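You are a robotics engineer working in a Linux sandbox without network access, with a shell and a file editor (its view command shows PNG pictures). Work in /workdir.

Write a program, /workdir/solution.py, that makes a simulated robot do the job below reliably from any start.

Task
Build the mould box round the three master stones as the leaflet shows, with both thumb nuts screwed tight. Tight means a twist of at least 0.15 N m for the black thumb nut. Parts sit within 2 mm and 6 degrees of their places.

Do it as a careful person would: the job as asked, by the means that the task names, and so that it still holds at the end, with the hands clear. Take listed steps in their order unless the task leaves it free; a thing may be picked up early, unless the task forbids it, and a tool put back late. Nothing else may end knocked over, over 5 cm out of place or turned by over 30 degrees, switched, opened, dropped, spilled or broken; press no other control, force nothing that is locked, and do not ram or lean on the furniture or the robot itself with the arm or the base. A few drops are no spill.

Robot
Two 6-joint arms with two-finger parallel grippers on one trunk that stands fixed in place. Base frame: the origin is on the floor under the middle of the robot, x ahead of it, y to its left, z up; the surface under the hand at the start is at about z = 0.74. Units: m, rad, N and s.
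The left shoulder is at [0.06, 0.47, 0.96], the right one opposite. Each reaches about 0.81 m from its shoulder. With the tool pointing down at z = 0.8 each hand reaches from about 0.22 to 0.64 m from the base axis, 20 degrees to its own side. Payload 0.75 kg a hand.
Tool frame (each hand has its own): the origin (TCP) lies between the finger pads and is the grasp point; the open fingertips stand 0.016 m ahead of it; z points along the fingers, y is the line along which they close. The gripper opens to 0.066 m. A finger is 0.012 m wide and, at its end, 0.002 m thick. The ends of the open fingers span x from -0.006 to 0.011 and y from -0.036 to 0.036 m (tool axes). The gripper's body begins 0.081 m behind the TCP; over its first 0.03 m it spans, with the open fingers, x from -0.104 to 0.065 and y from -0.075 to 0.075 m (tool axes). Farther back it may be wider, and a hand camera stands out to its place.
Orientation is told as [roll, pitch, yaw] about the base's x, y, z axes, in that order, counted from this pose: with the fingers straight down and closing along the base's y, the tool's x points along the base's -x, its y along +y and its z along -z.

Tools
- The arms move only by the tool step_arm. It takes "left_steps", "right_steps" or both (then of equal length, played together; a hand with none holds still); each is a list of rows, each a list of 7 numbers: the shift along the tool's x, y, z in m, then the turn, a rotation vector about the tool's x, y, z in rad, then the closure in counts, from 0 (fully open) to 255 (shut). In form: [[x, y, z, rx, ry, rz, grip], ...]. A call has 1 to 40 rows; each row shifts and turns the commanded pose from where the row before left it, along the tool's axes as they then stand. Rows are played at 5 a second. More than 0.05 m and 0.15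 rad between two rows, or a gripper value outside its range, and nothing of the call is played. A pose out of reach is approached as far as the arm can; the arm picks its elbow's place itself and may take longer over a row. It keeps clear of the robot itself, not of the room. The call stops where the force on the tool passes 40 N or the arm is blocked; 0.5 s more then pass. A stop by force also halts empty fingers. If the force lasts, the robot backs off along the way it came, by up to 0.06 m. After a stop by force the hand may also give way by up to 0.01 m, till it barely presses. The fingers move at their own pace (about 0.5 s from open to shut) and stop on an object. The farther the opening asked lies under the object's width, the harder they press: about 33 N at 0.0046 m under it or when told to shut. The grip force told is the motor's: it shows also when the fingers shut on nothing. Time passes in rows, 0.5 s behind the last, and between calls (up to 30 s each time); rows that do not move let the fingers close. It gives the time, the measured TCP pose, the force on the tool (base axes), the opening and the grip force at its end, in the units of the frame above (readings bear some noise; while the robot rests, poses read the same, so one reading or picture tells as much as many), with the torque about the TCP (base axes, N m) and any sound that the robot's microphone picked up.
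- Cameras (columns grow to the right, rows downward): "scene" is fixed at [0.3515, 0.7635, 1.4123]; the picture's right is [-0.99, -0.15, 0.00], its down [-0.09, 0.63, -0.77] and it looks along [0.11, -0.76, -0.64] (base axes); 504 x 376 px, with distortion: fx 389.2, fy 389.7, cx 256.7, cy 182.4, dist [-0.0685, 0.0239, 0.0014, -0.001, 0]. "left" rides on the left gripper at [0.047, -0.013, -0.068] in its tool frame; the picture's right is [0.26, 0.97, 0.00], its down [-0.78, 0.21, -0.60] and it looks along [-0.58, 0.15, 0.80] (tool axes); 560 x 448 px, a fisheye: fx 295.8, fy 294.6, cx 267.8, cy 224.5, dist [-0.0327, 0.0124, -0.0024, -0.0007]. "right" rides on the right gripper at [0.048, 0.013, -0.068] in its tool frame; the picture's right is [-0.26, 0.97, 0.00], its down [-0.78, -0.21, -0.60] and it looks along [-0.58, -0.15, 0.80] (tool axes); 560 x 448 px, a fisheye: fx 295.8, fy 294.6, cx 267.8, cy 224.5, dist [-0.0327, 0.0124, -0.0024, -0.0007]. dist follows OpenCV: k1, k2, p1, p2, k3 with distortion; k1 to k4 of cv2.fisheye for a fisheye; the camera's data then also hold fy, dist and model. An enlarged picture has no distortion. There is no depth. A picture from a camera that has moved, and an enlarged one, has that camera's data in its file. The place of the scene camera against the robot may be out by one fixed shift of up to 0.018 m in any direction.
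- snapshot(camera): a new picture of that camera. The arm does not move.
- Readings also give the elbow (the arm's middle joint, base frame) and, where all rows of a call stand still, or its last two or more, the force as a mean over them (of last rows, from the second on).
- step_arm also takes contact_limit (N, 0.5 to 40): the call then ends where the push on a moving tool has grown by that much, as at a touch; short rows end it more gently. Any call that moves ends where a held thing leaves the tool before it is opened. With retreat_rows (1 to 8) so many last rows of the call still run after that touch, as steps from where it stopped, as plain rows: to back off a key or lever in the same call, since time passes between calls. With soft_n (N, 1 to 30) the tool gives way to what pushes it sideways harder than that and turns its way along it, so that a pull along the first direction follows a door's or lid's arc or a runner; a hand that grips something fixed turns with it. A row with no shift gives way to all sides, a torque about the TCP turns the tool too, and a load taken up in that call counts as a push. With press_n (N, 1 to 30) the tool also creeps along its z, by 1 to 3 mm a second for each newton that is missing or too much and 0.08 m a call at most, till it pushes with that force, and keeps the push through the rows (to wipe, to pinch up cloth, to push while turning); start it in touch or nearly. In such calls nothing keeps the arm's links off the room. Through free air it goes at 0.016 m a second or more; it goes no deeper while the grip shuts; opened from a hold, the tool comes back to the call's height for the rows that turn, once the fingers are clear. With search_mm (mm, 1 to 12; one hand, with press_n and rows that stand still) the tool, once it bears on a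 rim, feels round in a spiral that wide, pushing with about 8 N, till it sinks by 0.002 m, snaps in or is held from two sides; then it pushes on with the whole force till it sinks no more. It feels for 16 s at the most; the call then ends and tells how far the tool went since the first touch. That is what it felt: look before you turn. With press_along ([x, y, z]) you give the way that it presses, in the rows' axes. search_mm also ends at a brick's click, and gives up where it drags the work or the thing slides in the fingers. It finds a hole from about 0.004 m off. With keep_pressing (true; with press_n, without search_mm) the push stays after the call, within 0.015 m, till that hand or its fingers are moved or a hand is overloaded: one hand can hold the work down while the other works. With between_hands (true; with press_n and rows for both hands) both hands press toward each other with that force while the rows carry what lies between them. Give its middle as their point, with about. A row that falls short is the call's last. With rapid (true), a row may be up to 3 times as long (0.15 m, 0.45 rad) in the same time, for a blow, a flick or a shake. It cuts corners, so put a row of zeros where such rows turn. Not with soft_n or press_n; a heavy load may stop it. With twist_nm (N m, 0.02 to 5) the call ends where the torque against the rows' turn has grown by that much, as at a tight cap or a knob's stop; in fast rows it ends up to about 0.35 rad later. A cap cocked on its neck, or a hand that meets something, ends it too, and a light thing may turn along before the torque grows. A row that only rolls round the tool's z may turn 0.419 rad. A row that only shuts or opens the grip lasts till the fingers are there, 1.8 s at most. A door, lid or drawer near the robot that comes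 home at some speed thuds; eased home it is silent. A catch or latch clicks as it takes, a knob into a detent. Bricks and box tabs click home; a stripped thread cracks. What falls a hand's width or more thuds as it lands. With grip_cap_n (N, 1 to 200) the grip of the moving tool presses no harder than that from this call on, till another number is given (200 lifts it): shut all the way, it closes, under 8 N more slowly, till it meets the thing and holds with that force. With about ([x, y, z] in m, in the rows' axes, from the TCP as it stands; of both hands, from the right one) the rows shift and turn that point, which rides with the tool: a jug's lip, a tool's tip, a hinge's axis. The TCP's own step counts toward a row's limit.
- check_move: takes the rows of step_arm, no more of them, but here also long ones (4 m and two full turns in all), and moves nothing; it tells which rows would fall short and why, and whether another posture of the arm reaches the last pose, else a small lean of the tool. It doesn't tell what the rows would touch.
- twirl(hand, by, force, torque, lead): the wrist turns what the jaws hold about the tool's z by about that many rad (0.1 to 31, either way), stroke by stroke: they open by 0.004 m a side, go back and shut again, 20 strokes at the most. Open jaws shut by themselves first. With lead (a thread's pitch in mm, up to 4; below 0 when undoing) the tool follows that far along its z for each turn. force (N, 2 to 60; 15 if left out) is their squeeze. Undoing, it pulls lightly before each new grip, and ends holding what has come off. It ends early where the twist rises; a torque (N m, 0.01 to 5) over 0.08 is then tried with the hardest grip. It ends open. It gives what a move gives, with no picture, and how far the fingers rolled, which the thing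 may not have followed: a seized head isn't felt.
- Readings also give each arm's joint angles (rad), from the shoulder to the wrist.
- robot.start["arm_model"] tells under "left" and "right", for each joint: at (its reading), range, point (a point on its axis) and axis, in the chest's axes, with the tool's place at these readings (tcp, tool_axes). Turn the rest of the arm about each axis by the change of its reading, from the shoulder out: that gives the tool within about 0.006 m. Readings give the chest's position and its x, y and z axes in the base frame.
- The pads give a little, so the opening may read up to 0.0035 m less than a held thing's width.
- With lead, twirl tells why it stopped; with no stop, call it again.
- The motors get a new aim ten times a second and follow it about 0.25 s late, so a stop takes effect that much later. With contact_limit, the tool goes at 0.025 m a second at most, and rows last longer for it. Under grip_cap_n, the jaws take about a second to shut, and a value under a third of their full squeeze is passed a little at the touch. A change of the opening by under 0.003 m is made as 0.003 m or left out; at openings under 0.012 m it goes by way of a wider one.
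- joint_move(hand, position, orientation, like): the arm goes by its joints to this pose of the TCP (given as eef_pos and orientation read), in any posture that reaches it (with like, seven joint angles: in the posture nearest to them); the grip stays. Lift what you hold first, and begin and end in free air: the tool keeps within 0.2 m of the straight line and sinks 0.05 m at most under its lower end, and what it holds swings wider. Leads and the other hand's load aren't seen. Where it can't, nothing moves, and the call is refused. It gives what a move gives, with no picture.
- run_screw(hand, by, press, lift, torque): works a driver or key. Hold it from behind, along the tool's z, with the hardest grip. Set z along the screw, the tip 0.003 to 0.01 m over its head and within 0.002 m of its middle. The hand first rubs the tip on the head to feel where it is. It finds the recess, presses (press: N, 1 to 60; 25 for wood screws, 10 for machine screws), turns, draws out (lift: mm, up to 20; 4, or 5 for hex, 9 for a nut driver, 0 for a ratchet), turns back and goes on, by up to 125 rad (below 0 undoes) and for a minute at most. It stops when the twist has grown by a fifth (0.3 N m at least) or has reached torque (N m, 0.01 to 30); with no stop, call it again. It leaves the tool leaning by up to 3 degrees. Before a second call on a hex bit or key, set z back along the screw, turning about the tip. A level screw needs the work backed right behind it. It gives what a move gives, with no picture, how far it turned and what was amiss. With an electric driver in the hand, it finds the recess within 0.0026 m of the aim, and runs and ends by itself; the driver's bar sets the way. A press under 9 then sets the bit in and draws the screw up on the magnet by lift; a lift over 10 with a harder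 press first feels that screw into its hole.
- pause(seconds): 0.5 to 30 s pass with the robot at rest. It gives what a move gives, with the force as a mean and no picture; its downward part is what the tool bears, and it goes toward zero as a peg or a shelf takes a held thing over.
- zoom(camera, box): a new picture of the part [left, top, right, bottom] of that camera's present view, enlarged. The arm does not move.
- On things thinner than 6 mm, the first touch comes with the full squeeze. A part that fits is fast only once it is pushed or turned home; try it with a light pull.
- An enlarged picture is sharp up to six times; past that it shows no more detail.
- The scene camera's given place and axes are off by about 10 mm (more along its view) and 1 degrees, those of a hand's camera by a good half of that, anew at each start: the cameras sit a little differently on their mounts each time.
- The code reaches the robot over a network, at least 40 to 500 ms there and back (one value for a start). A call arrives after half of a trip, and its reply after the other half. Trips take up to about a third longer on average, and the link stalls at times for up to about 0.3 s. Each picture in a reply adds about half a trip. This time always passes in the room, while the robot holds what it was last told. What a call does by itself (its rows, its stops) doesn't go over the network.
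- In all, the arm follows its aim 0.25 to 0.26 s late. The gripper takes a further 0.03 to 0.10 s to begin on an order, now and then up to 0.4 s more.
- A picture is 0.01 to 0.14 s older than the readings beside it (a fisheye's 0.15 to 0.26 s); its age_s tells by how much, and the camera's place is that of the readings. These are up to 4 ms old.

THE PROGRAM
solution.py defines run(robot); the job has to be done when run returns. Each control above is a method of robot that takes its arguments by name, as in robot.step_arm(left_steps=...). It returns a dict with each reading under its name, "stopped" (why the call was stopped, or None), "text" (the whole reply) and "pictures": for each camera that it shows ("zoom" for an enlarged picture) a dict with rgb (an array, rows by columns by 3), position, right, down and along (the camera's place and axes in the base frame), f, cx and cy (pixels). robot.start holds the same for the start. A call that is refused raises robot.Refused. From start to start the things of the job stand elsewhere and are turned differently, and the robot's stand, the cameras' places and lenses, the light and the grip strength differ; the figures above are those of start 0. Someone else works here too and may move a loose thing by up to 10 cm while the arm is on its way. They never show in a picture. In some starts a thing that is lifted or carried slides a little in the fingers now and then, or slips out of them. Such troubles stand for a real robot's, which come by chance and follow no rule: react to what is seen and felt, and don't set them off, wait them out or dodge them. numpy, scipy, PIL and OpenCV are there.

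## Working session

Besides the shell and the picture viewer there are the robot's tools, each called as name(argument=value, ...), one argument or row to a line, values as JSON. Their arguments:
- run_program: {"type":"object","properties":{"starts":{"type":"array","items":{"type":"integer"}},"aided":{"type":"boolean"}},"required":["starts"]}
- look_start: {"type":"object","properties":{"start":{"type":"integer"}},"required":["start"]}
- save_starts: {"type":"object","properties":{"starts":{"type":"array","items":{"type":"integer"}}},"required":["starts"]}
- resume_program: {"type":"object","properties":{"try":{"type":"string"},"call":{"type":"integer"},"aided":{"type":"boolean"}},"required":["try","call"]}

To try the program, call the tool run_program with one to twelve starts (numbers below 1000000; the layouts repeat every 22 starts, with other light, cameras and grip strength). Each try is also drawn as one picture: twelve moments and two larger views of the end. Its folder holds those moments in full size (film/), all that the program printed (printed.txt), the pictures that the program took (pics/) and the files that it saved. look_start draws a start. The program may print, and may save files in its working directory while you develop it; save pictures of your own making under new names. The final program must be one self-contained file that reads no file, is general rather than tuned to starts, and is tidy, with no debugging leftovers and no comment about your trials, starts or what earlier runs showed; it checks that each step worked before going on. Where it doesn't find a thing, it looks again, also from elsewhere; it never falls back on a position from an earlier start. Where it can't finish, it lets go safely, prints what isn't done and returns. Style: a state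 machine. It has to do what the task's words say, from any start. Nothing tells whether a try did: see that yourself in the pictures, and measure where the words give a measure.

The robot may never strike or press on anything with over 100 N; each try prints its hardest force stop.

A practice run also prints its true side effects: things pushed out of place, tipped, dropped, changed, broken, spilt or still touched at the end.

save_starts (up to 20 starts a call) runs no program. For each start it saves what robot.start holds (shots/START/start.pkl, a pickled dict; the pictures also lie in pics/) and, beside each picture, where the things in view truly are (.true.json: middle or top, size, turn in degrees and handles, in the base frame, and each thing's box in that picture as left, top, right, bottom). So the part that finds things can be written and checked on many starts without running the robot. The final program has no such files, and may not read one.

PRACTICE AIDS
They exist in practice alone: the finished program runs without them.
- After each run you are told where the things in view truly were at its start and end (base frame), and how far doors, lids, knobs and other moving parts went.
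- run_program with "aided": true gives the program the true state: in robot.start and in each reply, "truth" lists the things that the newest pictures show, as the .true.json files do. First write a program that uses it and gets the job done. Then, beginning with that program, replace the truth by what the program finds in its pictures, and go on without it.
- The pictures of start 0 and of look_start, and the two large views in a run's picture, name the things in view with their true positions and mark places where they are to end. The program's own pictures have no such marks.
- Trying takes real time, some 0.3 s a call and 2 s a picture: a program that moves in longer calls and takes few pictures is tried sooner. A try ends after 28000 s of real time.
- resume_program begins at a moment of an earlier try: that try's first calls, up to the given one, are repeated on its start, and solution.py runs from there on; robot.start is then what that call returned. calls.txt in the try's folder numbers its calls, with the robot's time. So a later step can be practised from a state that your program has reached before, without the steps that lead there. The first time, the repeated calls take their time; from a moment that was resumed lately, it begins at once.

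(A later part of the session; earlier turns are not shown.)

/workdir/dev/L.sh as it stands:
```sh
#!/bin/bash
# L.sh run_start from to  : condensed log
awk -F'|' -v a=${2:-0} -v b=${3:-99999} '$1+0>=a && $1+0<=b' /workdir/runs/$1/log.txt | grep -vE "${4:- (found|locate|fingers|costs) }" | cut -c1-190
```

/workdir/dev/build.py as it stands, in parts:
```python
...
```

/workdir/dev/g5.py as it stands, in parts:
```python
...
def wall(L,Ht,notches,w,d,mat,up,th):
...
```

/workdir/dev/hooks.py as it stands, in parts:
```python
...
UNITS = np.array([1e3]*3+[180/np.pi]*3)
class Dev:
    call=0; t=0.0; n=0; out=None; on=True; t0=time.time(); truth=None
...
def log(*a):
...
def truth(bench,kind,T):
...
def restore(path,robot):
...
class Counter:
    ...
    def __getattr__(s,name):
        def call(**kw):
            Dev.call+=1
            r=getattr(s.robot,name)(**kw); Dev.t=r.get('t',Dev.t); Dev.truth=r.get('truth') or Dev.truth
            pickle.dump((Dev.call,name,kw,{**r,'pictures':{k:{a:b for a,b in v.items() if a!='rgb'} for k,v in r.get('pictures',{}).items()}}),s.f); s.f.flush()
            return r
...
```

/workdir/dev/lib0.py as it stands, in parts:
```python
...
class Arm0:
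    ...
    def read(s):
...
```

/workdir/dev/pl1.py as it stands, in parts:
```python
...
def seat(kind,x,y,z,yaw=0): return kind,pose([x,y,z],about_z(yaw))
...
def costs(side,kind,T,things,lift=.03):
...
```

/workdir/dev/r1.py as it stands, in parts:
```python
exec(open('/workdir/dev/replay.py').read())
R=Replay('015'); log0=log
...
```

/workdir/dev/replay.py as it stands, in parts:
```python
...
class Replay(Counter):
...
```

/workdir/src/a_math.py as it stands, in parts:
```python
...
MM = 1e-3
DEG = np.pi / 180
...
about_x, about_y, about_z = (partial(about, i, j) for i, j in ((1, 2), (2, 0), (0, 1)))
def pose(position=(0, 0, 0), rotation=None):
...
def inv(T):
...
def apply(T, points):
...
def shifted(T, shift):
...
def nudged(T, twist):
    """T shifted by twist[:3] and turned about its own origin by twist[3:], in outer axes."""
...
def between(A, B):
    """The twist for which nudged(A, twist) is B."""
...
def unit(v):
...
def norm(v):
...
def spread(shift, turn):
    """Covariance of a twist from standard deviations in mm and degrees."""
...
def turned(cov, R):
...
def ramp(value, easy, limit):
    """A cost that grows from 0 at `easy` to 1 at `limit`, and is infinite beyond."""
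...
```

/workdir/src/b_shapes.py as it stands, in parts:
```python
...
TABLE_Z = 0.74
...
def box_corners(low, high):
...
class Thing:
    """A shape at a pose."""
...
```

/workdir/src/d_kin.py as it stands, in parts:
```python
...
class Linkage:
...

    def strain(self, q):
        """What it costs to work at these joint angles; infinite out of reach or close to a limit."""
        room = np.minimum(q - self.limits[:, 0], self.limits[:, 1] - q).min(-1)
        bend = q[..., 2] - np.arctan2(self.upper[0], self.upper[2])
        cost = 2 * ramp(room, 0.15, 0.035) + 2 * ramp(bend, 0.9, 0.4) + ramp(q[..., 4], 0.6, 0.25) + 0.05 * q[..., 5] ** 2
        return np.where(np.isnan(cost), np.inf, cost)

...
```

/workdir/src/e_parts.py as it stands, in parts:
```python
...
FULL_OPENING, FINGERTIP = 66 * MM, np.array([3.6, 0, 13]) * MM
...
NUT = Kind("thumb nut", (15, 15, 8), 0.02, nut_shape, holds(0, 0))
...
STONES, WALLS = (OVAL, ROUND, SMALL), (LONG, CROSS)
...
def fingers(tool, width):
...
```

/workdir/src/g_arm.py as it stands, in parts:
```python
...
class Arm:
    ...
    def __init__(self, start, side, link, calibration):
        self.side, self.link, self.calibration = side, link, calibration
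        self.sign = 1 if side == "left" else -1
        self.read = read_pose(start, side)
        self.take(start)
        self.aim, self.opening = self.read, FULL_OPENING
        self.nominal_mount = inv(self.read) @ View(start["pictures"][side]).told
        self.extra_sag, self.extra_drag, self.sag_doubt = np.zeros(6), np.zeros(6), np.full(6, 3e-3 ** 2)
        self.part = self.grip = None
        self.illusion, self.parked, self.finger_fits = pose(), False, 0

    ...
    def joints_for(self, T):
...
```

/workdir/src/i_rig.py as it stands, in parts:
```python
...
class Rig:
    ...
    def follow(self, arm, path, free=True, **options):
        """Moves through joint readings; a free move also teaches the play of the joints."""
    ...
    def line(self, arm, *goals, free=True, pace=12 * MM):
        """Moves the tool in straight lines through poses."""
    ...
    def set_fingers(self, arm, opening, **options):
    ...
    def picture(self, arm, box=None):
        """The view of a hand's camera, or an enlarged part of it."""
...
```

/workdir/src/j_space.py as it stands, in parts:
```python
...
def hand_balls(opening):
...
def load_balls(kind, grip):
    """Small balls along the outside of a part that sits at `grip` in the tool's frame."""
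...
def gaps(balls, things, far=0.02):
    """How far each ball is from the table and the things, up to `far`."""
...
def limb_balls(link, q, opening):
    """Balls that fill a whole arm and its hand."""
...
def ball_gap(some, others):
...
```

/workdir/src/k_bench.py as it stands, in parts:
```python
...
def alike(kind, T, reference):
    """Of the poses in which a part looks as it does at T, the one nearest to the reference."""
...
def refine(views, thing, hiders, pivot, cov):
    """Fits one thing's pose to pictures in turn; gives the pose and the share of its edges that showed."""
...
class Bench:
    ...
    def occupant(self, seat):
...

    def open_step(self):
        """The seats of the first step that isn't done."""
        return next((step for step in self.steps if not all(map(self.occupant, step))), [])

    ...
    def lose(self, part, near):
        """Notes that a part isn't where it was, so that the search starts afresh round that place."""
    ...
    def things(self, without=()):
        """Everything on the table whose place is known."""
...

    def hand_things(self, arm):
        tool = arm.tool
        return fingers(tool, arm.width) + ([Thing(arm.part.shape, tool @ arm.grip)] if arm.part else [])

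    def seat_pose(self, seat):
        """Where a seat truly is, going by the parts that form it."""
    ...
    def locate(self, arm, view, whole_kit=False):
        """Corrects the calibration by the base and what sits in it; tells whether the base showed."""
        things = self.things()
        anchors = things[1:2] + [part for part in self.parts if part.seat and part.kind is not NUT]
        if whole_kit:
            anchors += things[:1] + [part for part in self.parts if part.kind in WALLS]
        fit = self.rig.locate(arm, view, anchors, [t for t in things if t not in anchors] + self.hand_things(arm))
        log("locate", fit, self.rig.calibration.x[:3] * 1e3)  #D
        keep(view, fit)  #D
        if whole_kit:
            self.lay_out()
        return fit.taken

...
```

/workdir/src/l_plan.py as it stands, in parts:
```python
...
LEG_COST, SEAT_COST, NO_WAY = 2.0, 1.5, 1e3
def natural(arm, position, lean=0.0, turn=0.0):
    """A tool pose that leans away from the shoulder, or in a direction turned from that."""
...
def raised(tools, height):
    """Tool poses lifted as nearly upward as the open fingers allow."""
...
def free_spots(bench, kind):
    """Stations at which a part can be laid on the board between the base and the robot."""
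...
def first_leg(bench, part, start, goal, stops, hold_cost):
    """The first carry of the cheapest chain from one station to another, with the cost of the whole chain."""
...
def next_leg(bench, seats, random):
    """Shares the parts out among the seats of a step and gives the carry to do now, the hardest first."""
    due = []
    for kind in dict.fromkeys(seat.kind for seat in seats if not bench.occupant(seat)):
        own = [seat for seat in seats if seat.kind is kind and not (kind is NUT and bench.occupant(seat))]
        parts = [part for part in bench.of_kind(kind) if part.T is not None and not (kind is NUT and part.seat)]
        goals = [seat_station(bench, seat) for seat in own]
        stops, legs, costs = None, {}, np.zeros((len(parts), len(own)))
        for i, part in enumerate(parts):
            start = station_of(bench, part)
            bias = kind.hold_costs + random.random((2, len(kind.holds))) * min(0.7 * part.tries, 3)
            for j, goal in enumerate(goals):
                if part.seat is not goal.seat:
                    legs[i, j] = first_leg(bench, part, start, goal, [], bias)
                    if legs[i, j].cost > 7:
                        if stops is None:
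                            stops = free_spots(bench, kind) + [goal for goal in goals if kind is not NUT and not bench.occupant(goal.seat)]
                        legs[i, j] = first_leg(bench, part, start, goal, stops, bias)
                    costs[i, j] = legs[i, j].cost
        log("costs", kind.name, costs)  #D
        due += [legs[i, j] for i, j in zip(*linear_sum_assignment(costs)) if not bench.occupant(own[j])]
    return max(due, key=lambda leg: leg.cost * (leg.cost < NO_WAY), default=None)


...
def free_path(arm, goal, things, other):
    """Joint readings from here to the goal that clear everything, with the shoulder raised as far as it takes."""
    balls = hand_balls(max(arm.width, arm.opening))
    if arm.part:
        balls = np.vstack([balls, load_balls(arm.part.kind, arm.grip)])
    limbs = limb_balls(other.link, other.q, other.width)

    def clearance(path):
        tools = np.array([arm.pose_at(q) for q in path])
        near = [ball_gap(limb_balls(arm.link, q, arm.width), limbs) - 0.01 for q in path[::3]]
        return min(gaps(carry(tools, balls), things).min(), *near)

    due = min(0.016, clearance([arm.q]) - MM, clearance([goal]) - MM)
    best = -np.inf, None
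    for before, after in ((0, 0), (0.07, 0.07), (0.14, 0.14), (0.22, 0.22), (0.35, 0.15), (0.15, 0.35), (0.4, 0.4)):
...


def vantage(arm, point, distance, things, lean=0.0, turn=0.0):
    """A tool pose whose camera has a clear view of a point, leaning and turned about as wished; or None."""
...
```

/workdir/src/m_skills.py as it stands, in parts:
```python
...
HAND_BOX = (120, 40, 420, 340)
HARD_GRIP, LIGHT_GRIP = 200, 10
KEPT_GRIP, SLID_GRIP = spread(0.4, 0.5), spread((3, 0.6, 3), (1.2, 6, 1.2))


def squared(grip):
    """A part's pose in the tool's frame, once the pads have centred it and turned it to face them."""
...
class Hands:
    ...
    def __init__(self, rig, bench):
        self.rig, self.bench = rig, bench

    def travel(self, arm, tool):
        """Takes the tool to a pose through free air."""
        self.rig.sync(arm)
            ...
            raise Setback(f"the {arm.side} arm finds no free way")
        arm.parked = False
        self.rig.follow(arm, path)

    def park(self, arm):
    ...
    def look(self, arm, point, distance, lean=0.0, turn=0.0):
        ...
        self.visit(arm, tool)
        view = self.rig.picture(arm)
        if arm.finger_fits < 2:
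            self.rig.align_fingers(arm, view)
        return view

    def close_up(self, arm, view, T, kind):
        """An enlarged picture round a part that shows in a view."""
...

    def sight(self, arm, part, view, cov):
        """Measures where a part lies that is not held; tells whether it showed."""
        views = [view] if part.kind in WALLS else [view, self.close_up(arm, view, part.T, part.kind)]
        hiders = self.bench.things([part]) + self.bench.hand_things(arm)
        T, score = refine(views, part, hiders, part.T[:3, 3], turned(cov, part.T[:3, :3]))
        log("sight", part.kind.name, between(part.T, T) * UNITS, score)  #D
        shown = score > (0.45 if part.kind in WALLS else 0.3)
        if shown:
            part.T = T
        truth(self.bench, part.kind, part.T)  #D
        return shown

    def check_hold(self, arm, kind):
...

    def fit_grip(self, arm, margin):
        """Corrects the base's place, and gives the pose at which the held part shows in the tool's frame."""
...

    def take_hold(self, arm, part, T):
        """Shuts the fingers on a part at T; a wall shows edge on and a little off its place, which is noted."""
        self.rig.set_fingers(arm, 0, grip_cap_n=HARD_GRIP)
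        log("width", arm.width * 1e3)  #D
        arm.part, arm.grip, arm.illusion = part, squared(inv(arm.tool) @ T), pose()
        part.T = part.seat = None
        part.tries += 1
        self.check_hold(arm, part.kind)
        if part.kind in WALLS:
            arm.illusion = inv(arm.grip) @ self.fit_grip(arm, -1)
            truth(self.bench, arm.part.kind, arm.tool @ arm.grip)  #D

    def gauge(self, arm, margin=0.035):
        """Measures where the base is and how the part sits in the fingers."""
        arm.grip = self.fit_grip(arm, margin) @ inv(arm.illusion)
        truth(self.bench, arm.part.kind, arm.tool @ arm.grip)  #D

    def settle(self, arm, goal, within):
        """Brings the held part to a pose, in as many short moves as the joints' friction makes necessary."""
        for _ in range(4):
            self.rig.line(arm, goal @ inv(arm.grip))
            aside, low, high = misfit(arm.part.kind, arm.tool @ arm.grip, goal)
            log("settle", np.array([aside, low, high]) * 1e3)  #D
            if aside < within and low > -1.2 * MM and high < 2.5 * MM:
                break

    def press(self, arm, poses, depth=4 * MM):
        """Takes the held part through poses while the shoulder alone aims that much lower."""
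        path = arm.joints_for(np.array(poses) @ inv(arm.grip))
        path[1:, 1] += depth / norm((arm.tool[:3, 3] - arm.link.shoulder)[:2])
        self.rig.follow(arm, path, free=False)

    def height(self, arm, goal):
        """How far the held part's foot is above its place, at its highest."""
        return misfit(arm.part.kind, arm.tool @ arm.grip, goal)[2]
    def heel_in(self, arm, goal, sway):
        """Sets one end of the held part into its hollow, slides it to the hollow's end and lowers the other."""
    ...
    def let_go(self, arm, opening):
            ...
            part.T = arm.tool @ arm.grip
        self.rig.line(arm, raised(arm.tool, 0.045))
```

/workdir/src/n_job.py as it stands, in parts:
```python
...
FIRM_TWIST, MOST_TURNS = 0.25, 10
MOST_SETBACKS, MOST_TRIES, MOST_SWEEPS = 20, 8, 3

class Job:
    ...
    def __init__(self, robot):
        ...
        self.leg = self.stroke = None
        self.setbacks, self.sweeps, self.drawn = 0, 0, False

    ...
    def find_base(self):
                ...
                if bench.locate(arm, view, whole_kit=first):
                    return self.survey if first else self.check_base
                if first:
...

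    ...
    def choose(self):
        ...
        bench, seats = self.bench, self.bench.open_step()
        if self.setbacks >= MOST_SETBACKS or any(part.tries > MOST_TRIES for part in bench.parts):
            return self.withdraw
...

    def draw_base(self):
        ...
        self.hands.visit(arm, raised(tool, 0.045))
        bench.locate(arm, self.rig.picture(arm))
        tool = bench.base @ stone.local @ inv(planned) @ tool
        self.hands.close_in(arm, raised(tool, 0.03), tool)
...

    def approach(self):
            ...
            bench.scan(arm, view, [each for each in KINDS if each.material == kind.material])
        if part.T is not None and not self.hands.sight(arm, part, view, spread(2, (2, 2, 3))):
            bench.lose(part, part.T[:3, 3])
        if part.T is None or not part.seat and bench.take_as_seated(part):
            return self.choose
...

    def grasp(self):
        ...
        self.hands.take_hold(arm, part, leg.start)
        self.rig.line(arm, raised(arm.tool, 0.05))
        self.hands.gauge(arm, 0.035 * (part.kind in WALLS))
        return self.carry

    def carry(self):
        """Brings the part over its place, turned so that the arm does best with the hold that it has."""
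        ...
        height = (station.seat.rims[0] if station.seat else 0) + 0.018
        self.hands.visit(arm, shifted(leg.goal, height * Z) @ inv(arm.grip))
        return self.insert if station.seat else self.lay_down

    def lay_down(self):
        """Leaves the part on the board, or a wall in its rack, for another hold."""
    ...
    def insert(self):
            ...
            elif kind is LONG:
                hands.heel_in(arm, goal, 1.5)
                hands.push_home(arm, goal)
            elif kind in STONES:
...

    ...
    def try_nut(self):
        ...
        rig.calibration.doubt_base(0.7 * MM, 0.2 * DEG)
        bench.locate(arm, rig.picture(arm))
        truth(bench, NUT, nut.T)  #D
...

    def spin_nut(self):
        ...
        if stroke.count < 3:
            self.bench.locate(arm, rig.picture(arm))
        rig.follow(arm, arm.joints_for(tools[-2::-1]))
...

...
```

View /workdir/pics/m1.png

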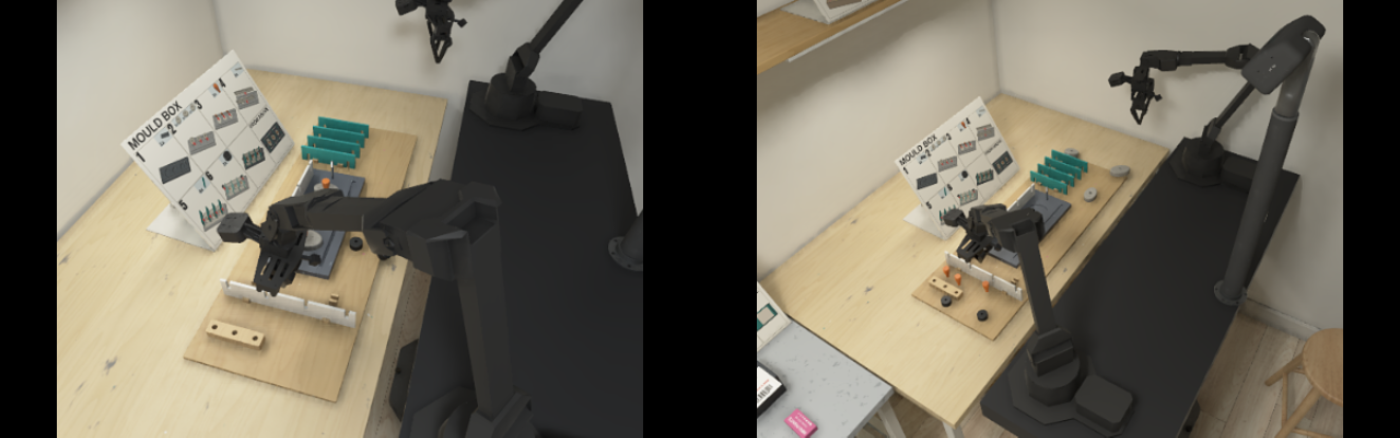

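```bash
cd /workdir; for s in 10 15; do dev/L.sh 026_start$s 0 230 ' (locate|fingers|costs|settle|gauge|==|base|TRUE|INSERT|feel|home|dip|heel|close|width|sight|VERIFY) ' | cut -c1-110 | awk '!/found/ || !seen[$3 $4 int(substr($(NF-5),2)/15) int($(NF-4)/15)]++' | head -24; echo; done; cat shots/10/pics/*scene*.true.json | python -c "
import json,sys
d=json.load(sys.stdin); d=d['things'] if isinstance(d,dict) and 'things' in d else d
for x in d: print(x['name'],x.get('centre'),x.get('tilt'),end='; ')"
```

```text
11|16 found small stone <590.9 -54.1 756.1 tilt0/-89 yaw86> 2.30
14|22 found thumb nut <470.2 207.7 757.1 tilt0/51 yaw-0> 3.37
14|22 found cone <465.8 264.8 768.4 tilt0/-126 yaw0> 4.15
14|22 found cone <433.0 312.4 759.4 tilt0/-7 yaw-0> 4.23
17|27 found cone <466.6 264.0 768.3 tilt0/-55 yaw0> 3.85
17|27 found cone <425.8 299.6 767.8 tilt0/-164 yaw0> 4.25
20|32 found thumb nut <592.9 272.3 757.0 tilt0/-8 yaw-0> 3.11
20|32 found cone <466.3 263.8 768.3 tilt0/-78 yaw0> 4.65
31|55 found oval stone <354.8 -385.6 757.1 tilt0/-61 yaw3> 5.90
42|74 found cone <465.9 264.5 768.3 tilt0/90 yaw-0> 4.37
42|74 found cone <425.2 299.9 768.2 tilt0/-150 yaw-0> 4.65
45|80 found cone <465.1 265.1 768.0 tilt0/88 yaw0> 4.49
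48|86 found cone <464.1 266.3 768.0 tilt0/2 yaw0> 5.34
48|86 found cone <423.1 302.0 768.1 tilt0/-68 yaw0> 4.02
51|91 found cone <423.6 301.4 768.3 tilt0/-159 yaw-0> 4.76
51|91 found cone <464.7 265.9 768.0 tilt0/-157 yaw-0> 4.85
54|97 found round stone <588.4 -54.0 754.6 tilt19/11 yaw0> 1.07
54|97 found cone <604.8 75.8 759.0 tilt0/82 yaw0> 1.31
54|97 found cone <461.9 267.0 768.2 tilt0/-146 yaw0> 2.69
57|105 found cone <463.3 264.7 768.1 tilt0/80 yaw-0> 4.33
57|105 found cone <422.4 299.9 768.2 tilt0/-132 yaw-0> 4.67
60|112 found cone <605.6 73.8 758.1 tilt0/167 yaw-0> 0.84
69|125 found cone <463.4 266.9 768.0 tilt0/-60 yaw-0> 1.22
72|130 found cone <462.6 266.8 767.9 tilt0/16 yaw-0> 4.43

11|16 found small stone <323.9 -94.0 756.6 tilt0/-101 yaw94> 3.38
14|22 found thumb nut <301.7 390.5 756.4 tilt0/89 yaw-0> 3.78
14|22 found cone <435.7 302.7 767.0 tilt0/-47 yaw0> 3.34
14|22 found cone <372.7 292.6 767.4 tilt0/-120 yaw0> 1.93
17|27 found thumb nut <497.9 414.3 753.9 tilt33/87 yaw-2> 4.00
17|27 found cone <434.4 298.8 768.3 tilt0/-116 yaw0> 4.23
17|27 found cone <373.2 290.1 768.5 tilt0/-76 yaw-0> 3.93
31|52 found small stone <326.0 -88.9 757.2 tilt0/-58 yaw97> 6.17
34|57 found oval stone <495.1 -403.8 756.0 tilt13/-83 yaw157> 4.78
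42|70 found cone <438.0 300.0 768.6 tilt0/64 yaw0> 4.35
42|70 found cone <376.2 292.1 768.5 tilt0/81 yaw0> 4.48
47|81 found oval stone <493.9 -404.4 755.1 tilt14/-92 yaw157> 6.89
50|88 found round stone <332.5 -379.5 757.6 tilt0/27 yaw-1> 4.45
89|167 found cone <436.5 301.6 767.3 tilt0/110 yaw-0> 4.68
89|167 found cone <374.3 293.0 767.7 tilt0/163 yaw0> 5.34
115|223 found cone <374.0 292.7 767.8 tilt0/-3 yaw-0> 5.51
123|238 found small stone <500.3 -405.8 758.7 tilt0/34 yaw168> 0.69
140|268 found cone <614.6 171.8 751.4 tilt94/-1 yaw180> 1.03
140|268 leg right oval stone <493.9 -404.4 755.1 tilt14/-92 yaw-23> to None <1.3 0.0 17.9 tilt170/0 yaw180> 6.
158|302 leg left oval stone <336.8 8.5 757.4 tilt0/4 yaw-120> to oval stone <-5.2 0.0 17.0 tilt142/0 yaw180> 5
163|316 found oval stone <335.8 8.0 758.9 tilt0/-95 yaw60> 6.70
188|351 leg right small stone <323.5 -93.6 756.9 tilt0/-112 yaw97> to small stone <-5.2 0.0 17.0 tilt142/0 yaw
217|399 leg right round stone <331.5 -380.0 757.1 tilt0/-105 yaw-60> to round stone <-1.1 0.0 17.9 tilt160/0 y

oval master stone [0.358, -0.381, 0.758] 0; orange sprue cone [0.419, 0.303, 0.768] 0; round master stone [0.306, -0.497, 0.757] 19; orange sprue cone [0.46, 0.268, 0.768] 0; small master stone [0.587, -0.047, 0.758] 0; orange sprue cone [0.603, 0.079, 0.759] 0; long white wall [0.443, 0.114, 0.774] 0; long white wall [0.443, 0.159, 0.774] 0; teal cross wall [0.503, -0.296, 0.771] 0; teal cross wall [0.503, -0.343, 0.771] 0; teal cross wall [0.503, -0.39, 0.771] 0; teal cross wall [0.503, -0.437, 0.771] 0; black thumb nut [0.587, 0.278, 0.757] 0; black thumb nut [0.465, 0.211, 0.757] 0; mould box base [0.463, -0.091, 0.785] 0; casting work board [0.443, -0.091, 0.754] 0; 
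```

```bash
cd /workdir; grep -A6 "^def ramp" src/a_math.py; grep -A4 "^def spread" src/a_math.py; cat dev/load.py; cp -r src /tmp/src_026; python - <<'E'
import re
p='/workdir/src/l_plan.py'; s=open(p).read()
i=s.index('def vantage(')
s=s[:i]+'''SIGHT_LINE = about_y(-12 * DEG) @ Z
WISHES = np.array(list(product(np.arange(-25, 51, 12.5), np.arange(-80, 81, 20)))) * DEG


def vantages(arm, point, distance, things):
    """Tool poses, one for each lean and turn, whose camera has a point in view; and what they cost."""
    offset = arm.nominal_mount[:3, 3] + SIGHT_LINE * distance
    tools = np.array([natural(arm, point, *wish) @ pose(-offset) for wish in WISHES])
    room = gaps(carry(tools, hand_balls(FULL_OPENING)), things).min(1)
    return tools, arm.link.strain(arm.joints_for(tools)) + ramp(room, 0.019, 0.012)


def vantage(arm, point, distance, things, lean=0.0, turn=0.0):
    """A tool pose whose camera has a clear view of a point, leaning and turned about as wished; or None."""
    tools, cost = vantages(arm, point, distance, things)
    cost += (((WISHES - [lean, turn]) / [0.3, 0.6]) ** 2).sum(1)
    return tools[cost.argmin()] if np.isfinite(cost.min()) else None


def side_view(arm, wall, things, limbs):
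    """A tool pose whose camera sees a wall's face, with the other arm's limbs out of the way; or None."""
    tools, cost = map(np.concatenate, zip(*(vantages(arm, wall.T[:3, 3], distance, things) for distance in (0.25, 0.32))))
    ends = apply(wall.T, wall.shape.corners)
    for i in np.flatnonzero(np.isfinite(cost)):
        eye = apply(tools[i], arm.nominal_mount[:3, 3])
        lines = np.pad(np.linspace(ends, eye, 20), ((0, 0), (0, 0), (0, 1)))
        cost[i] += 6 * (1 - abs(unit(wall.T[:3, 3] - eye) @ wall.T[:3, 1])) + 5 * norm(wall.T[:3, 3] - eye)
        cost[i] += 3 * np.mean([ball_gap(line, limbs) < 0 for line in lines.swapaxes(0, 1)])
        cost[i] += ramp(ball_gap(limb_balls(arm.link, arm.joints_for(tools[i]), FULL_OPENING), limbs), 0.07, 0.04)
    return tools[cost.argmin()] if np.isfinite(cost.min()) else None
'''
open(p,'w').write(s)
E
sed -n 1,105p src/b_shapes.py | grep -n -B1 -A6 "corners"
```

```text
def ramp(value, easy, limit):
    """A cost that grows from 0 at `easy` to 1 at `limit`, and is infinite beyond."""
    share = np.maximum((value - easy) / (limit - easy), 0)
    return np.where(share > 1, np.inf, share ** 2)
def spread(shift, turn):
    """Covariance of a twist from standard deviations in mm and degrees."""
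    return np.diag(np.r_[np.broadcast_to(shift, 3) * MM, np.broadcast_to(turn, 3) * DEG] ** 2)


import sys,pickle,glob,time; sys.path.insert(0,'/workdir/dev')
for _f in sorted(glob.glob('/workdir/src/[a-y]_*.py')): exec(compile(open(_f).read(),_f,'exec'))
exec(compile(open('/workdir/dev/hooks.py').read(),'/workdir/dev/hooks.py','exec')); Dev.on=False
np.set_printoptions(linewidth=200,suppress=True,precision=3)
def draw(view,edges=None,support=None,scale=1,im=None):
    if im is None:
        im=np.clip(view.rgb,0,255).astype(np.uint8).copy()
        if scale!=1: im=cv2.resize(im,None,fx=scale,fy=scale,interpolation=cv2.INTER_CUBIC)
    if edges is not None and edges.count:
        for i,p in enumerate(edges.pixels):
            s=1 if support is None else support[i]
            c=(0,255,0) if s>0.4 else (255,255,0) if s>0.15 else (255,0,0)
            cv2.circle(im,tuple(int(round(16*((v+.5)*scale-.5))) for v in p),12,c,-1,cv2.LINE_AA,4)
    return im
def tile(ims,cols,f='/workdir/pics/m1.png',scale=1,labels=None):
    H=max(i.shape[0] for i in ims);W=max(i.shape[1] for i in ims)
    out=np.zeros(((len(ims)+cols-1)//cols*H,min(cols,len(ims))*W,3),np.uint8)
    for k,i in enumerate(ims):
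        out[k//cols*H:k//cols*H+i.shape[0],k%cols*W:k%cols*W+i.shape[1]]=i
        if labels: cv2.putText(out,str(labels[k]),(k%cols*W+4,k//cols*H+18),0,0.55,(255,0,255),2)
    if scale!=1: out=cv2.resize(out,None,fx=scale,fy=scale,interpolation=cv2.INTER_AREA)
    cv2.imwrite(f,out[...,::-1])
12-
13:def polyline(corners, closed=False, pitch=1.0 * MM):
14:    """Points along a line through the corners, each with the stretch of line that it stands for."""
15:    corners = np.asarray(corners, float)
16-    if closed:
17:        corners = np.vstack([corners, corners[:1]])
18:    legs = np.diff(corners, axis=0)
19-    counts = np.maximum(np.round(np.linalg.norm(legs, axis=1) / pitch).astype(int), 1)
20-    leg = np.repeat(np.arange(len(legs)), counts)
21-    share = (np.arange(len(leg)) - np.repeat(np.cumsum(counts) - counts, counts) + 0.5) / counts[leg]
22:    return corners[leg] + legs[leg] * share[:, None], legs[leg] / counts[leg, None]
23-
24-
25-def ring(a, b, z, count=48, centre=(0, 0)):
26-    angles = np.arange(count) * 2 * np.pi / count
27-    return np.c_[centre[0] + a * np.cos(angles), centre[1] + b * np.sin(angles), np.full(count, z)]
28-
29-
30:def box_corners(low, high):
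31-    return np.array([[x, y, z] for x in (low[0], high[0]) for y in (low[1], high[1]) for z in (low[2], high[2])], float)
32-
33-
34-class Solid:
35-    """A convex piece of one material."""
36-
37:    def __init__(self, corners, material, rounded=False):
38:        faces = np.unique(np.round(ConvexHull(corners).equations, 7), axis=0)
39-        self.normals, self.levels, self.material = faces[:, :3], -faces[:, 3] - 0.05 * MM, material
40:        self.corners, self.rounded = corners, rounded
41:        self.middle, self.half = (corners.max(0) + corners.min(0)) / 2, np.ptp(corners, axis=0) / 2
42:        self.radius = np.linalg.norm(corners - self.middle, axis=1).max()
43-
44-    def distance(self, points):
45-        """Distance of points from the box, or the cylinder, round this piece; negative inside."""
46-        offset = np.abs(points - self.middle)
47-        out = offset - self.half
48-        if self.rounded:
--
61-    @cached_property
62:    def corners(self):
63:        return np.vstack([solid.corners for solid in self.solids])
64-
65-    @cached_property
66-    def filling(self):
67-        """Points that fill the shape."""
68:        low, high = self.corners.min(0), self.corners.max(0)
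69-        pitch = max(2.5 * MM, (high - low).max() / 30)
70-        grid = np.stack(np.meshgrid(*[np.linspace(a, b, int((b - a) / pitch) + 2) for a, b in zip(low, high)]), -1)
71-        grid = grid.reshape(-1, 3)
72-        inside = np.any([(grid @ s.normals.T <= s.levels + 0.2 * MM).all(1) for s in self.solids], 0)
73:        return np.vstack([grid[inside], self.corners[::2]])
74-
75-    def box(self, low, high, material):
76:        self.solids.append(Solid(box_corners(low, high), material))
77-
78:    def line(self, corners, closed=False, hollow=0):
79-        """An edge; with `hollow`, the rim of a dark hollow on that side (1: left, seen from above)."""
80:        points, tangents = polyline(corners, closed)
81-        self.points = np.vstack([self.points, points])
82-        self.tangents = np.vstack([self.tangents, tangents])
83-        self.marks = np.vstack([self.marks, hollow * unit(np.cross(Z, tangents))])
84-
85-    def block(self, low, high, material):
86-        self.box(low, high, material)
87:        corners = box_corners(low, high)
88-        for i in range(8):
89-            for bit in (1, 2, 4):
90-                if not i & bit:
91:                    self.line(corners[[i, i | bit]])
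92-
93-    def round(self, rings, material, centre=(0, 0), outlined=True):
94-        """A convex body through rings (half width in x, half width in y, height)."""
95-        self.solids.append(Solid(np.vstack([ring(*r, 32, centre) for r in rings]), material, True))
96-        if outlined:
97-            self.clouds.append(np.vstack([ring(*r, 64, centre) for r in rings]))
```

```bash
cd /workdir; python - <<'E'
def sub(f,a,b,n=1):
    p='/workdir/'+f; s=open(p).read(); assert s.count(a)>=1,(f,a); assert n==0 or s.count(a)==n,(f,a,s.count(a)); open(p,'w').write(s.replace(a,b))
open('/workdir/dev/sub.py','w').write('''def sub(f,a,b,n=1):
    p='/workdir/'+f; s=open(p).read(); assert s.count(a)>=1,(f,a); assert n==0 or s.count(a)==n,(f,a,s.count(a)); open(p,'w').write(s.replace(a,b))
def cut(f,a,b,new):
    p='/workdir/'+f; s=open(p).read(); i=s.index(a); j=s.index(b,i) if b else len(s); open(p,'w').write(s[:i]+new+s[j:])
''')
exec(open('/workdir/dev/sub.py').read())
cut('src/l_plan.py','def side_view(',None,'''def side_view(arm, kind, T, things, limbs):
    """A tool pose whose camera sees the face of a wall at T, with the other arm's limbs out of the way; or None."""
    tools, cost = map(np.concatenate, zip(*(vantages(arm, T[:3, 3], distance, things) for distance in (0.25, 0.32))))
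    corners = apply(T, box_corners(-kind.half, kind.half))
    for i in np.flatnonzero(np.isfinite(cost)):
        eye = apply(tools[i], arm.nominal_mount[:3, 3])
        hidden = [ball_gap(np.c_[np.linspace(corner, eye, 20), np.zeros(20)], limbs) < 0 for corner in corners]
        cost[i] += 6 * (1 - abs(unit(T[:3, 3] - eye) @ T[:3, 1])) + 5 * norm(T[:3, 3] - eye) + 3 * np.mean(hidden)
        cost[i] += ramp(ball_gap(limb_balls(arm.link, arm.joints_for(tools[i]), FULL_OPENING), limbs), 0.07, 0.04)
    return tools[cost.argmin()] if np.isfinite(cost.min()) else None
''')
sub('src/l_plan.py','''    limbs = limb_balls(other.link, other.q, other.width)

''','''    limbs = limb_balls(other.link, other.q, other.width)
    if other.part:
        limbs = np.vstack([limbs, carry(other.tool, load_balls(other.part.kind, other.grip))])

''')
# blocked seats
sub('src/l_plan.py','''                if part.seat is not goal.seat:
                    legs[i, j] = first_leg(bench, part, start, goal, [], bias)
                    if legs[i, j].cost > 7:
                        if stops is None:
                            stops = free_spots(bench, kind) + [goal for goal in goals if kind is not NUT and not bench.occupant(goal.seat)]
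                        legs[i, j] = first_leg(bench, part, start, goal, stops, bias)
                    costs[i, j] = legs[i, j].cost
''','''                if part.seat is not goal.seat:
                    legs[i, j] = first_leg(bench, part, start, goal, [], bias)
                    if legs[i, j].cost > 7:
                        spots = free_spots(bench, kind) if spots is None else spots
                        stops = [stop for stop in goals if kind is not NUT and bench.is_free(stop.seat, part)]
                        legs[i, j] = first_leg(bench, part, start, goal, spots + stops, bias)
                    if not bench.occupant(goal.seat) and not bench.is_free(goal.seat, part):
                        legs[i, j].cost = NO_WAY
                    costs[i, j] = legs[i, j].cost
''')
sub('src/l_plan.py','stops, legs, costs = None, {},','spots, legs, costs = None, {},')
sub('src/k_bench.py','''    def open_step(self):''','''    def is_free(self, seat, comer):
        """Whether a seat is empty, with no loose part but the comer lying in the way."""
        loose = [part for part in self.parts if part.T is not None and not part.seat and part is not comer]
        return not self.occupant(seat) and gaps(load_balls(seat.kind, self.seat_pose(seat)), loose).min(initial=1) > -TABLE_Z * 0 - MM

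    def open_step(self):''')
sub('src/k_bench.py',''' and gaps(load_balls(seat.kind, self.seat_pose(seat)), loose).min(initial=1) > -TABLE_Z * 0 - MM''',''' and gaps(load_balls(seat.kind, self.seat_pose(seat)), loose).min() > 0''')
sub('src/k_bench.py','''    def hand_things(self, arm):
        tool = arm.tool
        return fingers(tool, arm.width) + ([Thing(arm.part.shape, tool @ arm.grip)] if arm.part else [])
''','''    def hand_things(self):
        """The fingers of both hands, and what they hold."""
        held = [Thing(arm.part.shape, arm.tool @ arm.grip) for arm in self.rig.arms if arm.part]
        return held + [finger for arm in self.rig.arms for finger in fingers(arm.tool, arm.width)]
''')
sub('src/k_bench.py','self.hand_things(arm)','self.hand_things()',0)
sub('src/d_kin.py','''        bend = q[..., 2] - np.arctan2(self.upper[0], self.upper[2])
        cost = 2 * ramp(room, 0.15, 0.035) + 2 * ramp(bend, 0.9, 0.4)''','''        cost = 2 * ramp(room, 0.15, 0.035) + 2 * ramp(self.bend(q), 0.9, 0.4)''')
sub('src/d_kin.py','''    def strain(self, q):''','''    def bend(self, q):
        """How far the arm is from full stretch."""
        return q[..., 2] - np.arctan2(self.upper[0], self.upper[2])

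    def strain(self, q):''')
sub('src/g_arm.py','''        self.illusion, self.parked, self.finger_fits = pose(), False, 0''','''        self.parked, self.finger_fits = False, 0''')
m='src/m_skills.py'
sub(m,'''KEPT_GRIP, SLID_GRIP = spread(0.4, 0.5), spread((3, 0.6, 3), (1.2, 6, 1.2))''','''KEPT_GRIP, SLID_GRIP = spread(0.4, 0.5), spread((3, 0.6, 3), (1.2, 6, 1.2))
HELD_WALL = spread((4, 0.5, 3), (0.6, 3, 0.2))''')
sub(m,'''        self.rig, self.bench = rig, bench

    def travel''','''        self.rig, self.bench = rig, bench
        self.witness = None

    def travel''')
sub(m,'''        arm.parked = False
        self.rig.follow(arm, path)
''','''        arm.parked, self.witness = False, None
        self.rig.follow(arm, path)

    def lift(self, arm, height):
        """Raises the hand that far, or as far as the arm reaches."""
        for share in (1, 0.7, 0.4):
            if arm.link.bend(arm.joints_for(raised(arm.tool, share * height))) > 0.2:
                return self.rig.line(arm, raised(arm.tool, share * height))
''')
sub(m,'''    def close_up(self''','''    def post_witness(self, arm, goal):
        """Has the other hand's camera watch a wall from the side, since the hand that holds it sees it edge on."""
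        other, T = self.rig.other(arm), arm.tool @ arm.grip
        limbs = np.vstack([limb_balls(arm.link, q, arm.width) for q in (arm.q, arm.joints_for(goal @ inv(arm.grip)))])
        tool = side_view(other, arm.part.kind, nudged(goal, between(goal, T) / 2), self.bench.things(), limbs[~np.isnan(limbs[:, 0])])
        log("witness", tool)  #D
        if tool is not None:
            other.opening = FULL_OPENING
            self.travel(other, tool)
            self.witness = other

    def located_view(self, arm):
        """A picture by a hand's camera, with the calibration corrected by it."""
        view = self.rig.picture(arm)
        self.bench.locate(arm, view)
        return view

    def close_up(self''')
sub(m,'''hiders = self.bench.things([part]) + self.bench.hand_things(arm)''','''hiders = self.bench.things([part]) + self.bench.hand_things()''')
sub(m,'''        shown = score > (0.45 if part.kind in WALLS else 0.3)
        if shown:
            part.T = T
        truth(self.bench, part.kind, part.T)  #D
        return shown
''','''        if score > 0.27:
            part.T = T
        truth(self.bench, part.kind, part.T)  #D
        return score > 0.27
''')
cut(m,'    def fit_grip(','    def settle(','''    def take_hold(self, arm, part, T):
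        """Shuts the fingers on a part at T."""
        self.rig.set_fingers(arm, 0, grip_cap_n=HARD_GRIP)
        log("width", arm.width * 1e3)  #D
        arm.part, arm.grip = part, squared(inv(arm.tool) @ T)
        part.T = part.seat = None
        part.tries += 1
        self.check_hold(arm, part.kind)

    def gauge(self, arm, margin=0.035):
        """Measures where the base is and how the part sits in the fingers: as it did, or slid, if that fits better."""
        self.check_hold(arm, arm.part.kind)
        view = self.located_view(arm)
        if arm.part.kind not in WALLS:
            views = [view, self.rig.picture(arm, HAND_BOX)]
            kept, slid = self.fit_grip(arm, views, arm.grip, KEPT_GRIP), self.fit_grip(arm, views, squared(arm.grip), SLID_GRIP)
            grip, score = slid if slid[1] > kept[1] + margin else kept
        elif self.witness:
            grip, score = self.fit_grip(arm, [self.located_view(self.witness)], squared(arm.grip), turned(HELD_WALL, arm.grip[:3, :3]))
        else:
            return
        log("gauge", between(arm.grip, grip) * UNITS, score)  #D
        if score > 0.25:
            arm.grip = grip
        truth(self.bench, arm.part.kind, arm.tool @ arm.grip)  #D

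    def fit_grip(self, arm, views, grip, cov):
        """The held part's pose in the tool's frame as the views show it, and how well it fits."""
        tool = arm.tool
        hiders = self.bench.things() + [thing for thing in self.bench.hand_things() if thing.shape is not arm.part.shape]
        T, score = refine(views, Thing(arm.part.shape, tool @ grip), hiders, apply(tool, FINGERTIP), turned(cov, tool[:3, :3]))
        return inv(tool) @ T, score

''')
sub(m,'''        self.rig.line(arm, raised(arm.tool, 0.045))''','''        self.lift(arm, 0.045)''')
n='src/n_job.py'
sub(n,'''MOST_SETBACKS, MOST_TRIES, MOST_SWEEPS = 20, 8, 3''','''MOST_SETBACKS, MOST_TRIES, MOST_SWEEPS, MOST_ROUNDS = 20, 8, 3, 300''')
sub(n,'''self.setbacks, self.sweeps, self.drawn = 0, 0, False''','''self.setbacks, self.sweeps, self.rounds, self.drawn = 0, 0, 0, False''')
sub(n,'''return self.survey if first else self.check_base''','''return self.survey if first else self.choose''')
sub(n,'''        if self.setbacks >= MOST_SETBACKS or any(part.tries > MOST_TRIES for part in bench.parts):''','''        self.rounds += 1
        if self.setbacks >= MOST_SETBACKS or self.rounds > MOST_ROUNDS or any(part.tries > MOST_TRIES for part in bench.parts):''')
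sub(n,'''        view = self.rig.picture(arm)
        bench.locate(arm, view)
        if kind not in WALLS and not part.seat:''','''        view = self.hands.located_view(arm)
        if kind not in WALLS and not part.seat:''')
sub(n,'''spread(2, (2, 2, 3))):
            bench.lose(part, part.T[:3, 3])''','''spread(2, (2, 2, 3))):
            part.tries += 1
            bench.lose(part, part.T[:3, 3])''')
sub(n,'''        self.rig.line(arm, raised(arm.tool, 0.05))
        self.hands.gauge(arm, 0.035 * (part.kind in WALLS))
''','''        self.hands.lift(arm, 0.05)
        self.hands.gauge(arm, 0)
''')
sub(n,'''shifted(leg.goal, height * Z) @ inv(arm.grip))
''','''shifted(leg.goal, height * Z) @ inv(arm.grip))
        if station.seat and kind in WALLS:
            self.hands.post_witness(arm, leg.goal)
''')
sub(n,'''hands.heel_in(arm, goal, 1.5)
                hands.push_home''','''hands.heel_in(arm, goal, 1.5 + 0.5 * (attempt % 4))
                hands.push_home''')
sub(n,'''        view = self.rig.picture(arm)
        part.T = alike(part.kind, bench.seat_pose(seat), part.T)
        bench.locate(arm, view)
        part.T = alike(part.kind, bench.seat_pose(seat), part.T)
        if self.hands.sight(arm, part, view, spread(1.5, (3, 3, 1))):''','''        eye, cov = (self.hands.witness, HELD_WALL / 2) if self.hands.witness else (arm, spread(1.5, (3, 3, 1)))
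        part.T = alike(part.kind, bench.seat_pose(seat), part.T)
        view = self.hands.located_view(eye)
        part.T = alike(part.kind, bench.seat_pose(seat), part.T)
        if self.hands.sight(eye, part, view, cov):''')
sub(n,'''                    self.rig.line(arm, raised(arm.tool, 0.05))
''','''                    self.hands.lift(arm, 0.05)
''')
sub(n,'''        bench.locate(arm, self.rig.picture(arm))
        tool = bench''','''        self.hands.located_view(arm)
        tool = bench''')
sub(n,'''        bench.locate(arm, rig.picture(arm))''','''        self.hands.located_view(arm)''')
sub(n,'''            self.bench.locate(arm, rig.picture(arm))''','''            self.hands.located_view(arm)''')
sub(n,'''        view = self.rig.picture(arm)
        bench.locate(arm, view)
        place''','''        view = self.hands.located_view(arm)
        place''')
sub('dev/hooks.py','''            Dev.call+=1
            r=getattr''','''            Dev.call+=1
            if time.time()-Dev.t0>BUDGET: log('BUDGET'); raise OverBudget()
            r=getattr''')
sub('dev/hooks.py','''class Dev:''','''BUDGET=4200
class OverBudget(Exception): pass
class Dev:''')
E
cat > dev/w1.py <<'E'
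exec(open('/workdir/dev/replay.py').read())
import re
for s in (0,2,3,4,6,8,9,15):
    R=Replay.__new__(Replay); R.dir='/workdir/runs/026_start%d'%s; out=[]; seen=set()
    for f in sorted(glob.glob(R.dir+'/ck/*_insert.pkl')):
        job=restore(f,R)[0]; leg=job.leg; arm=leg.arm; key=(arm.side,leg.station.seat.name)
        if leg.part.kind not in WALLS or key in seen: continue
        seen.add(key); other=job.rig.other(arm); goal=leg.goal; T=arm.tool@arm.grip
        limbs=np.vstack([limb_balls(arm.link,q,arm.width) for q in (arm.q,arm.joints_for(goal@inv(arm.grip)))])
        t=time.time(); M=nudged(goal,between(goal,T)/2); tool=side_view(other,arm.part.kind,M,job.bench.things(),limbs[~np.isnan(limbs[:,0])])
        if tool is None: out.append('%s %s NONE'%key); continue
        eye=apply(tool,other.nominal_mount[:3,3]); d=M[:3,3]-eye
        path=free_path(other,other.joints_for(tool),job.bench.things(),arm)
        out.append('%s %s face%.2f el%.0f d%.2f%s'%(arm.side[0],key[1].replace(' long wall','').replace('cross wall ','#'),abs(unit(d)@M[:3,1]),-np.arcsin(unit(d)[2])/DEG,norm(d),' NOPATH' if path is None else ''))
    print(s,' | '.join(out),'%.1fs'%(time.time()-t))
E
python dev/w1.py
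```

```text
0 l far face0.88 el28 d0.25 | l near face0.87 el28 d0.25 | r #3 face0.83 el28 d0.32 | l #2 face0.88 el28 d0.32 | l #1 face0.88 el28 d0.32 | r #4 face0.88 el28 d0.32 0.1s
2 l near face0.88 el28 d0.25 | r far face0.87 el28 d0.32 | r #1 face0.85 el28 d0.25 | l #1 face0.88 el28 d0.32 | r #2 face0.88 el28 d0.32 | r #3 face0.88 el28 d0.32 | r #4 face0.86 el28 d0.32 0.0s
3 l far face0.88 el28 d0.32 | l near face0.87 el28 d0.25 | r #3 face0.88 el28 d0.32 | l #2 face0.88 el28 d0.25 | l #1 face0.88 el28 d0.32 | r #4 face0.88 el28 d0.32 0.1s
4 l far face0.88 el28 d0.25 | l near face0.88 el28 d0.32 | r #3 face0.88 el28 d0.25 | r #2 face0.88 el28 d0.25 | l #1 face0.88 el28 d0.25 | r #4 face0.88 el28 d0.25 0.1s
6 l near face0.86 el28 d0.32 | r far face0.88 el28 d0.32 | r #2 face0.87 el28 d0.32 | l #1 face0.88 el28 d0.25 | r #3 face0.88 el28 d0.32 | r #4 face0.83 el28 d0.32 0.1s
8 l near face0.88 el28 d0.25 | r far face0.88 el28 d0.25 | r #1 face0.88 el28 d0.32 | r #2 face0.88 el28 d0.32 | r #3 face0.84 el28 d0.32 | r #4 face0.85 el28 d0.32 0.0s
9 l near face0.88 el28 d0.25 | r far face0.88 el28 d0.25 | r #2 face0.88 el28 d0.32 | l #1 face0.88 el28 d0.25 | r #3 face0.88 el28 d0.25 | r #4 face0.85 el28 d0.32 0.1s
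15 l far face0.88 el28 d0.32 | l near face0.88 el28 d0.32 | r #3 face0.88 el28 d0.32 | r #2 face0.85 el28 d0.25 | l #1 face0.88 el28 d0.25 | r #4 face0.88 el28 d0.32 0.1s
```

```bash
cd /workdir; python dev/build.py; python -m pyflakes solution.py 2>/dev/null | head
```

```text
(no output)
```

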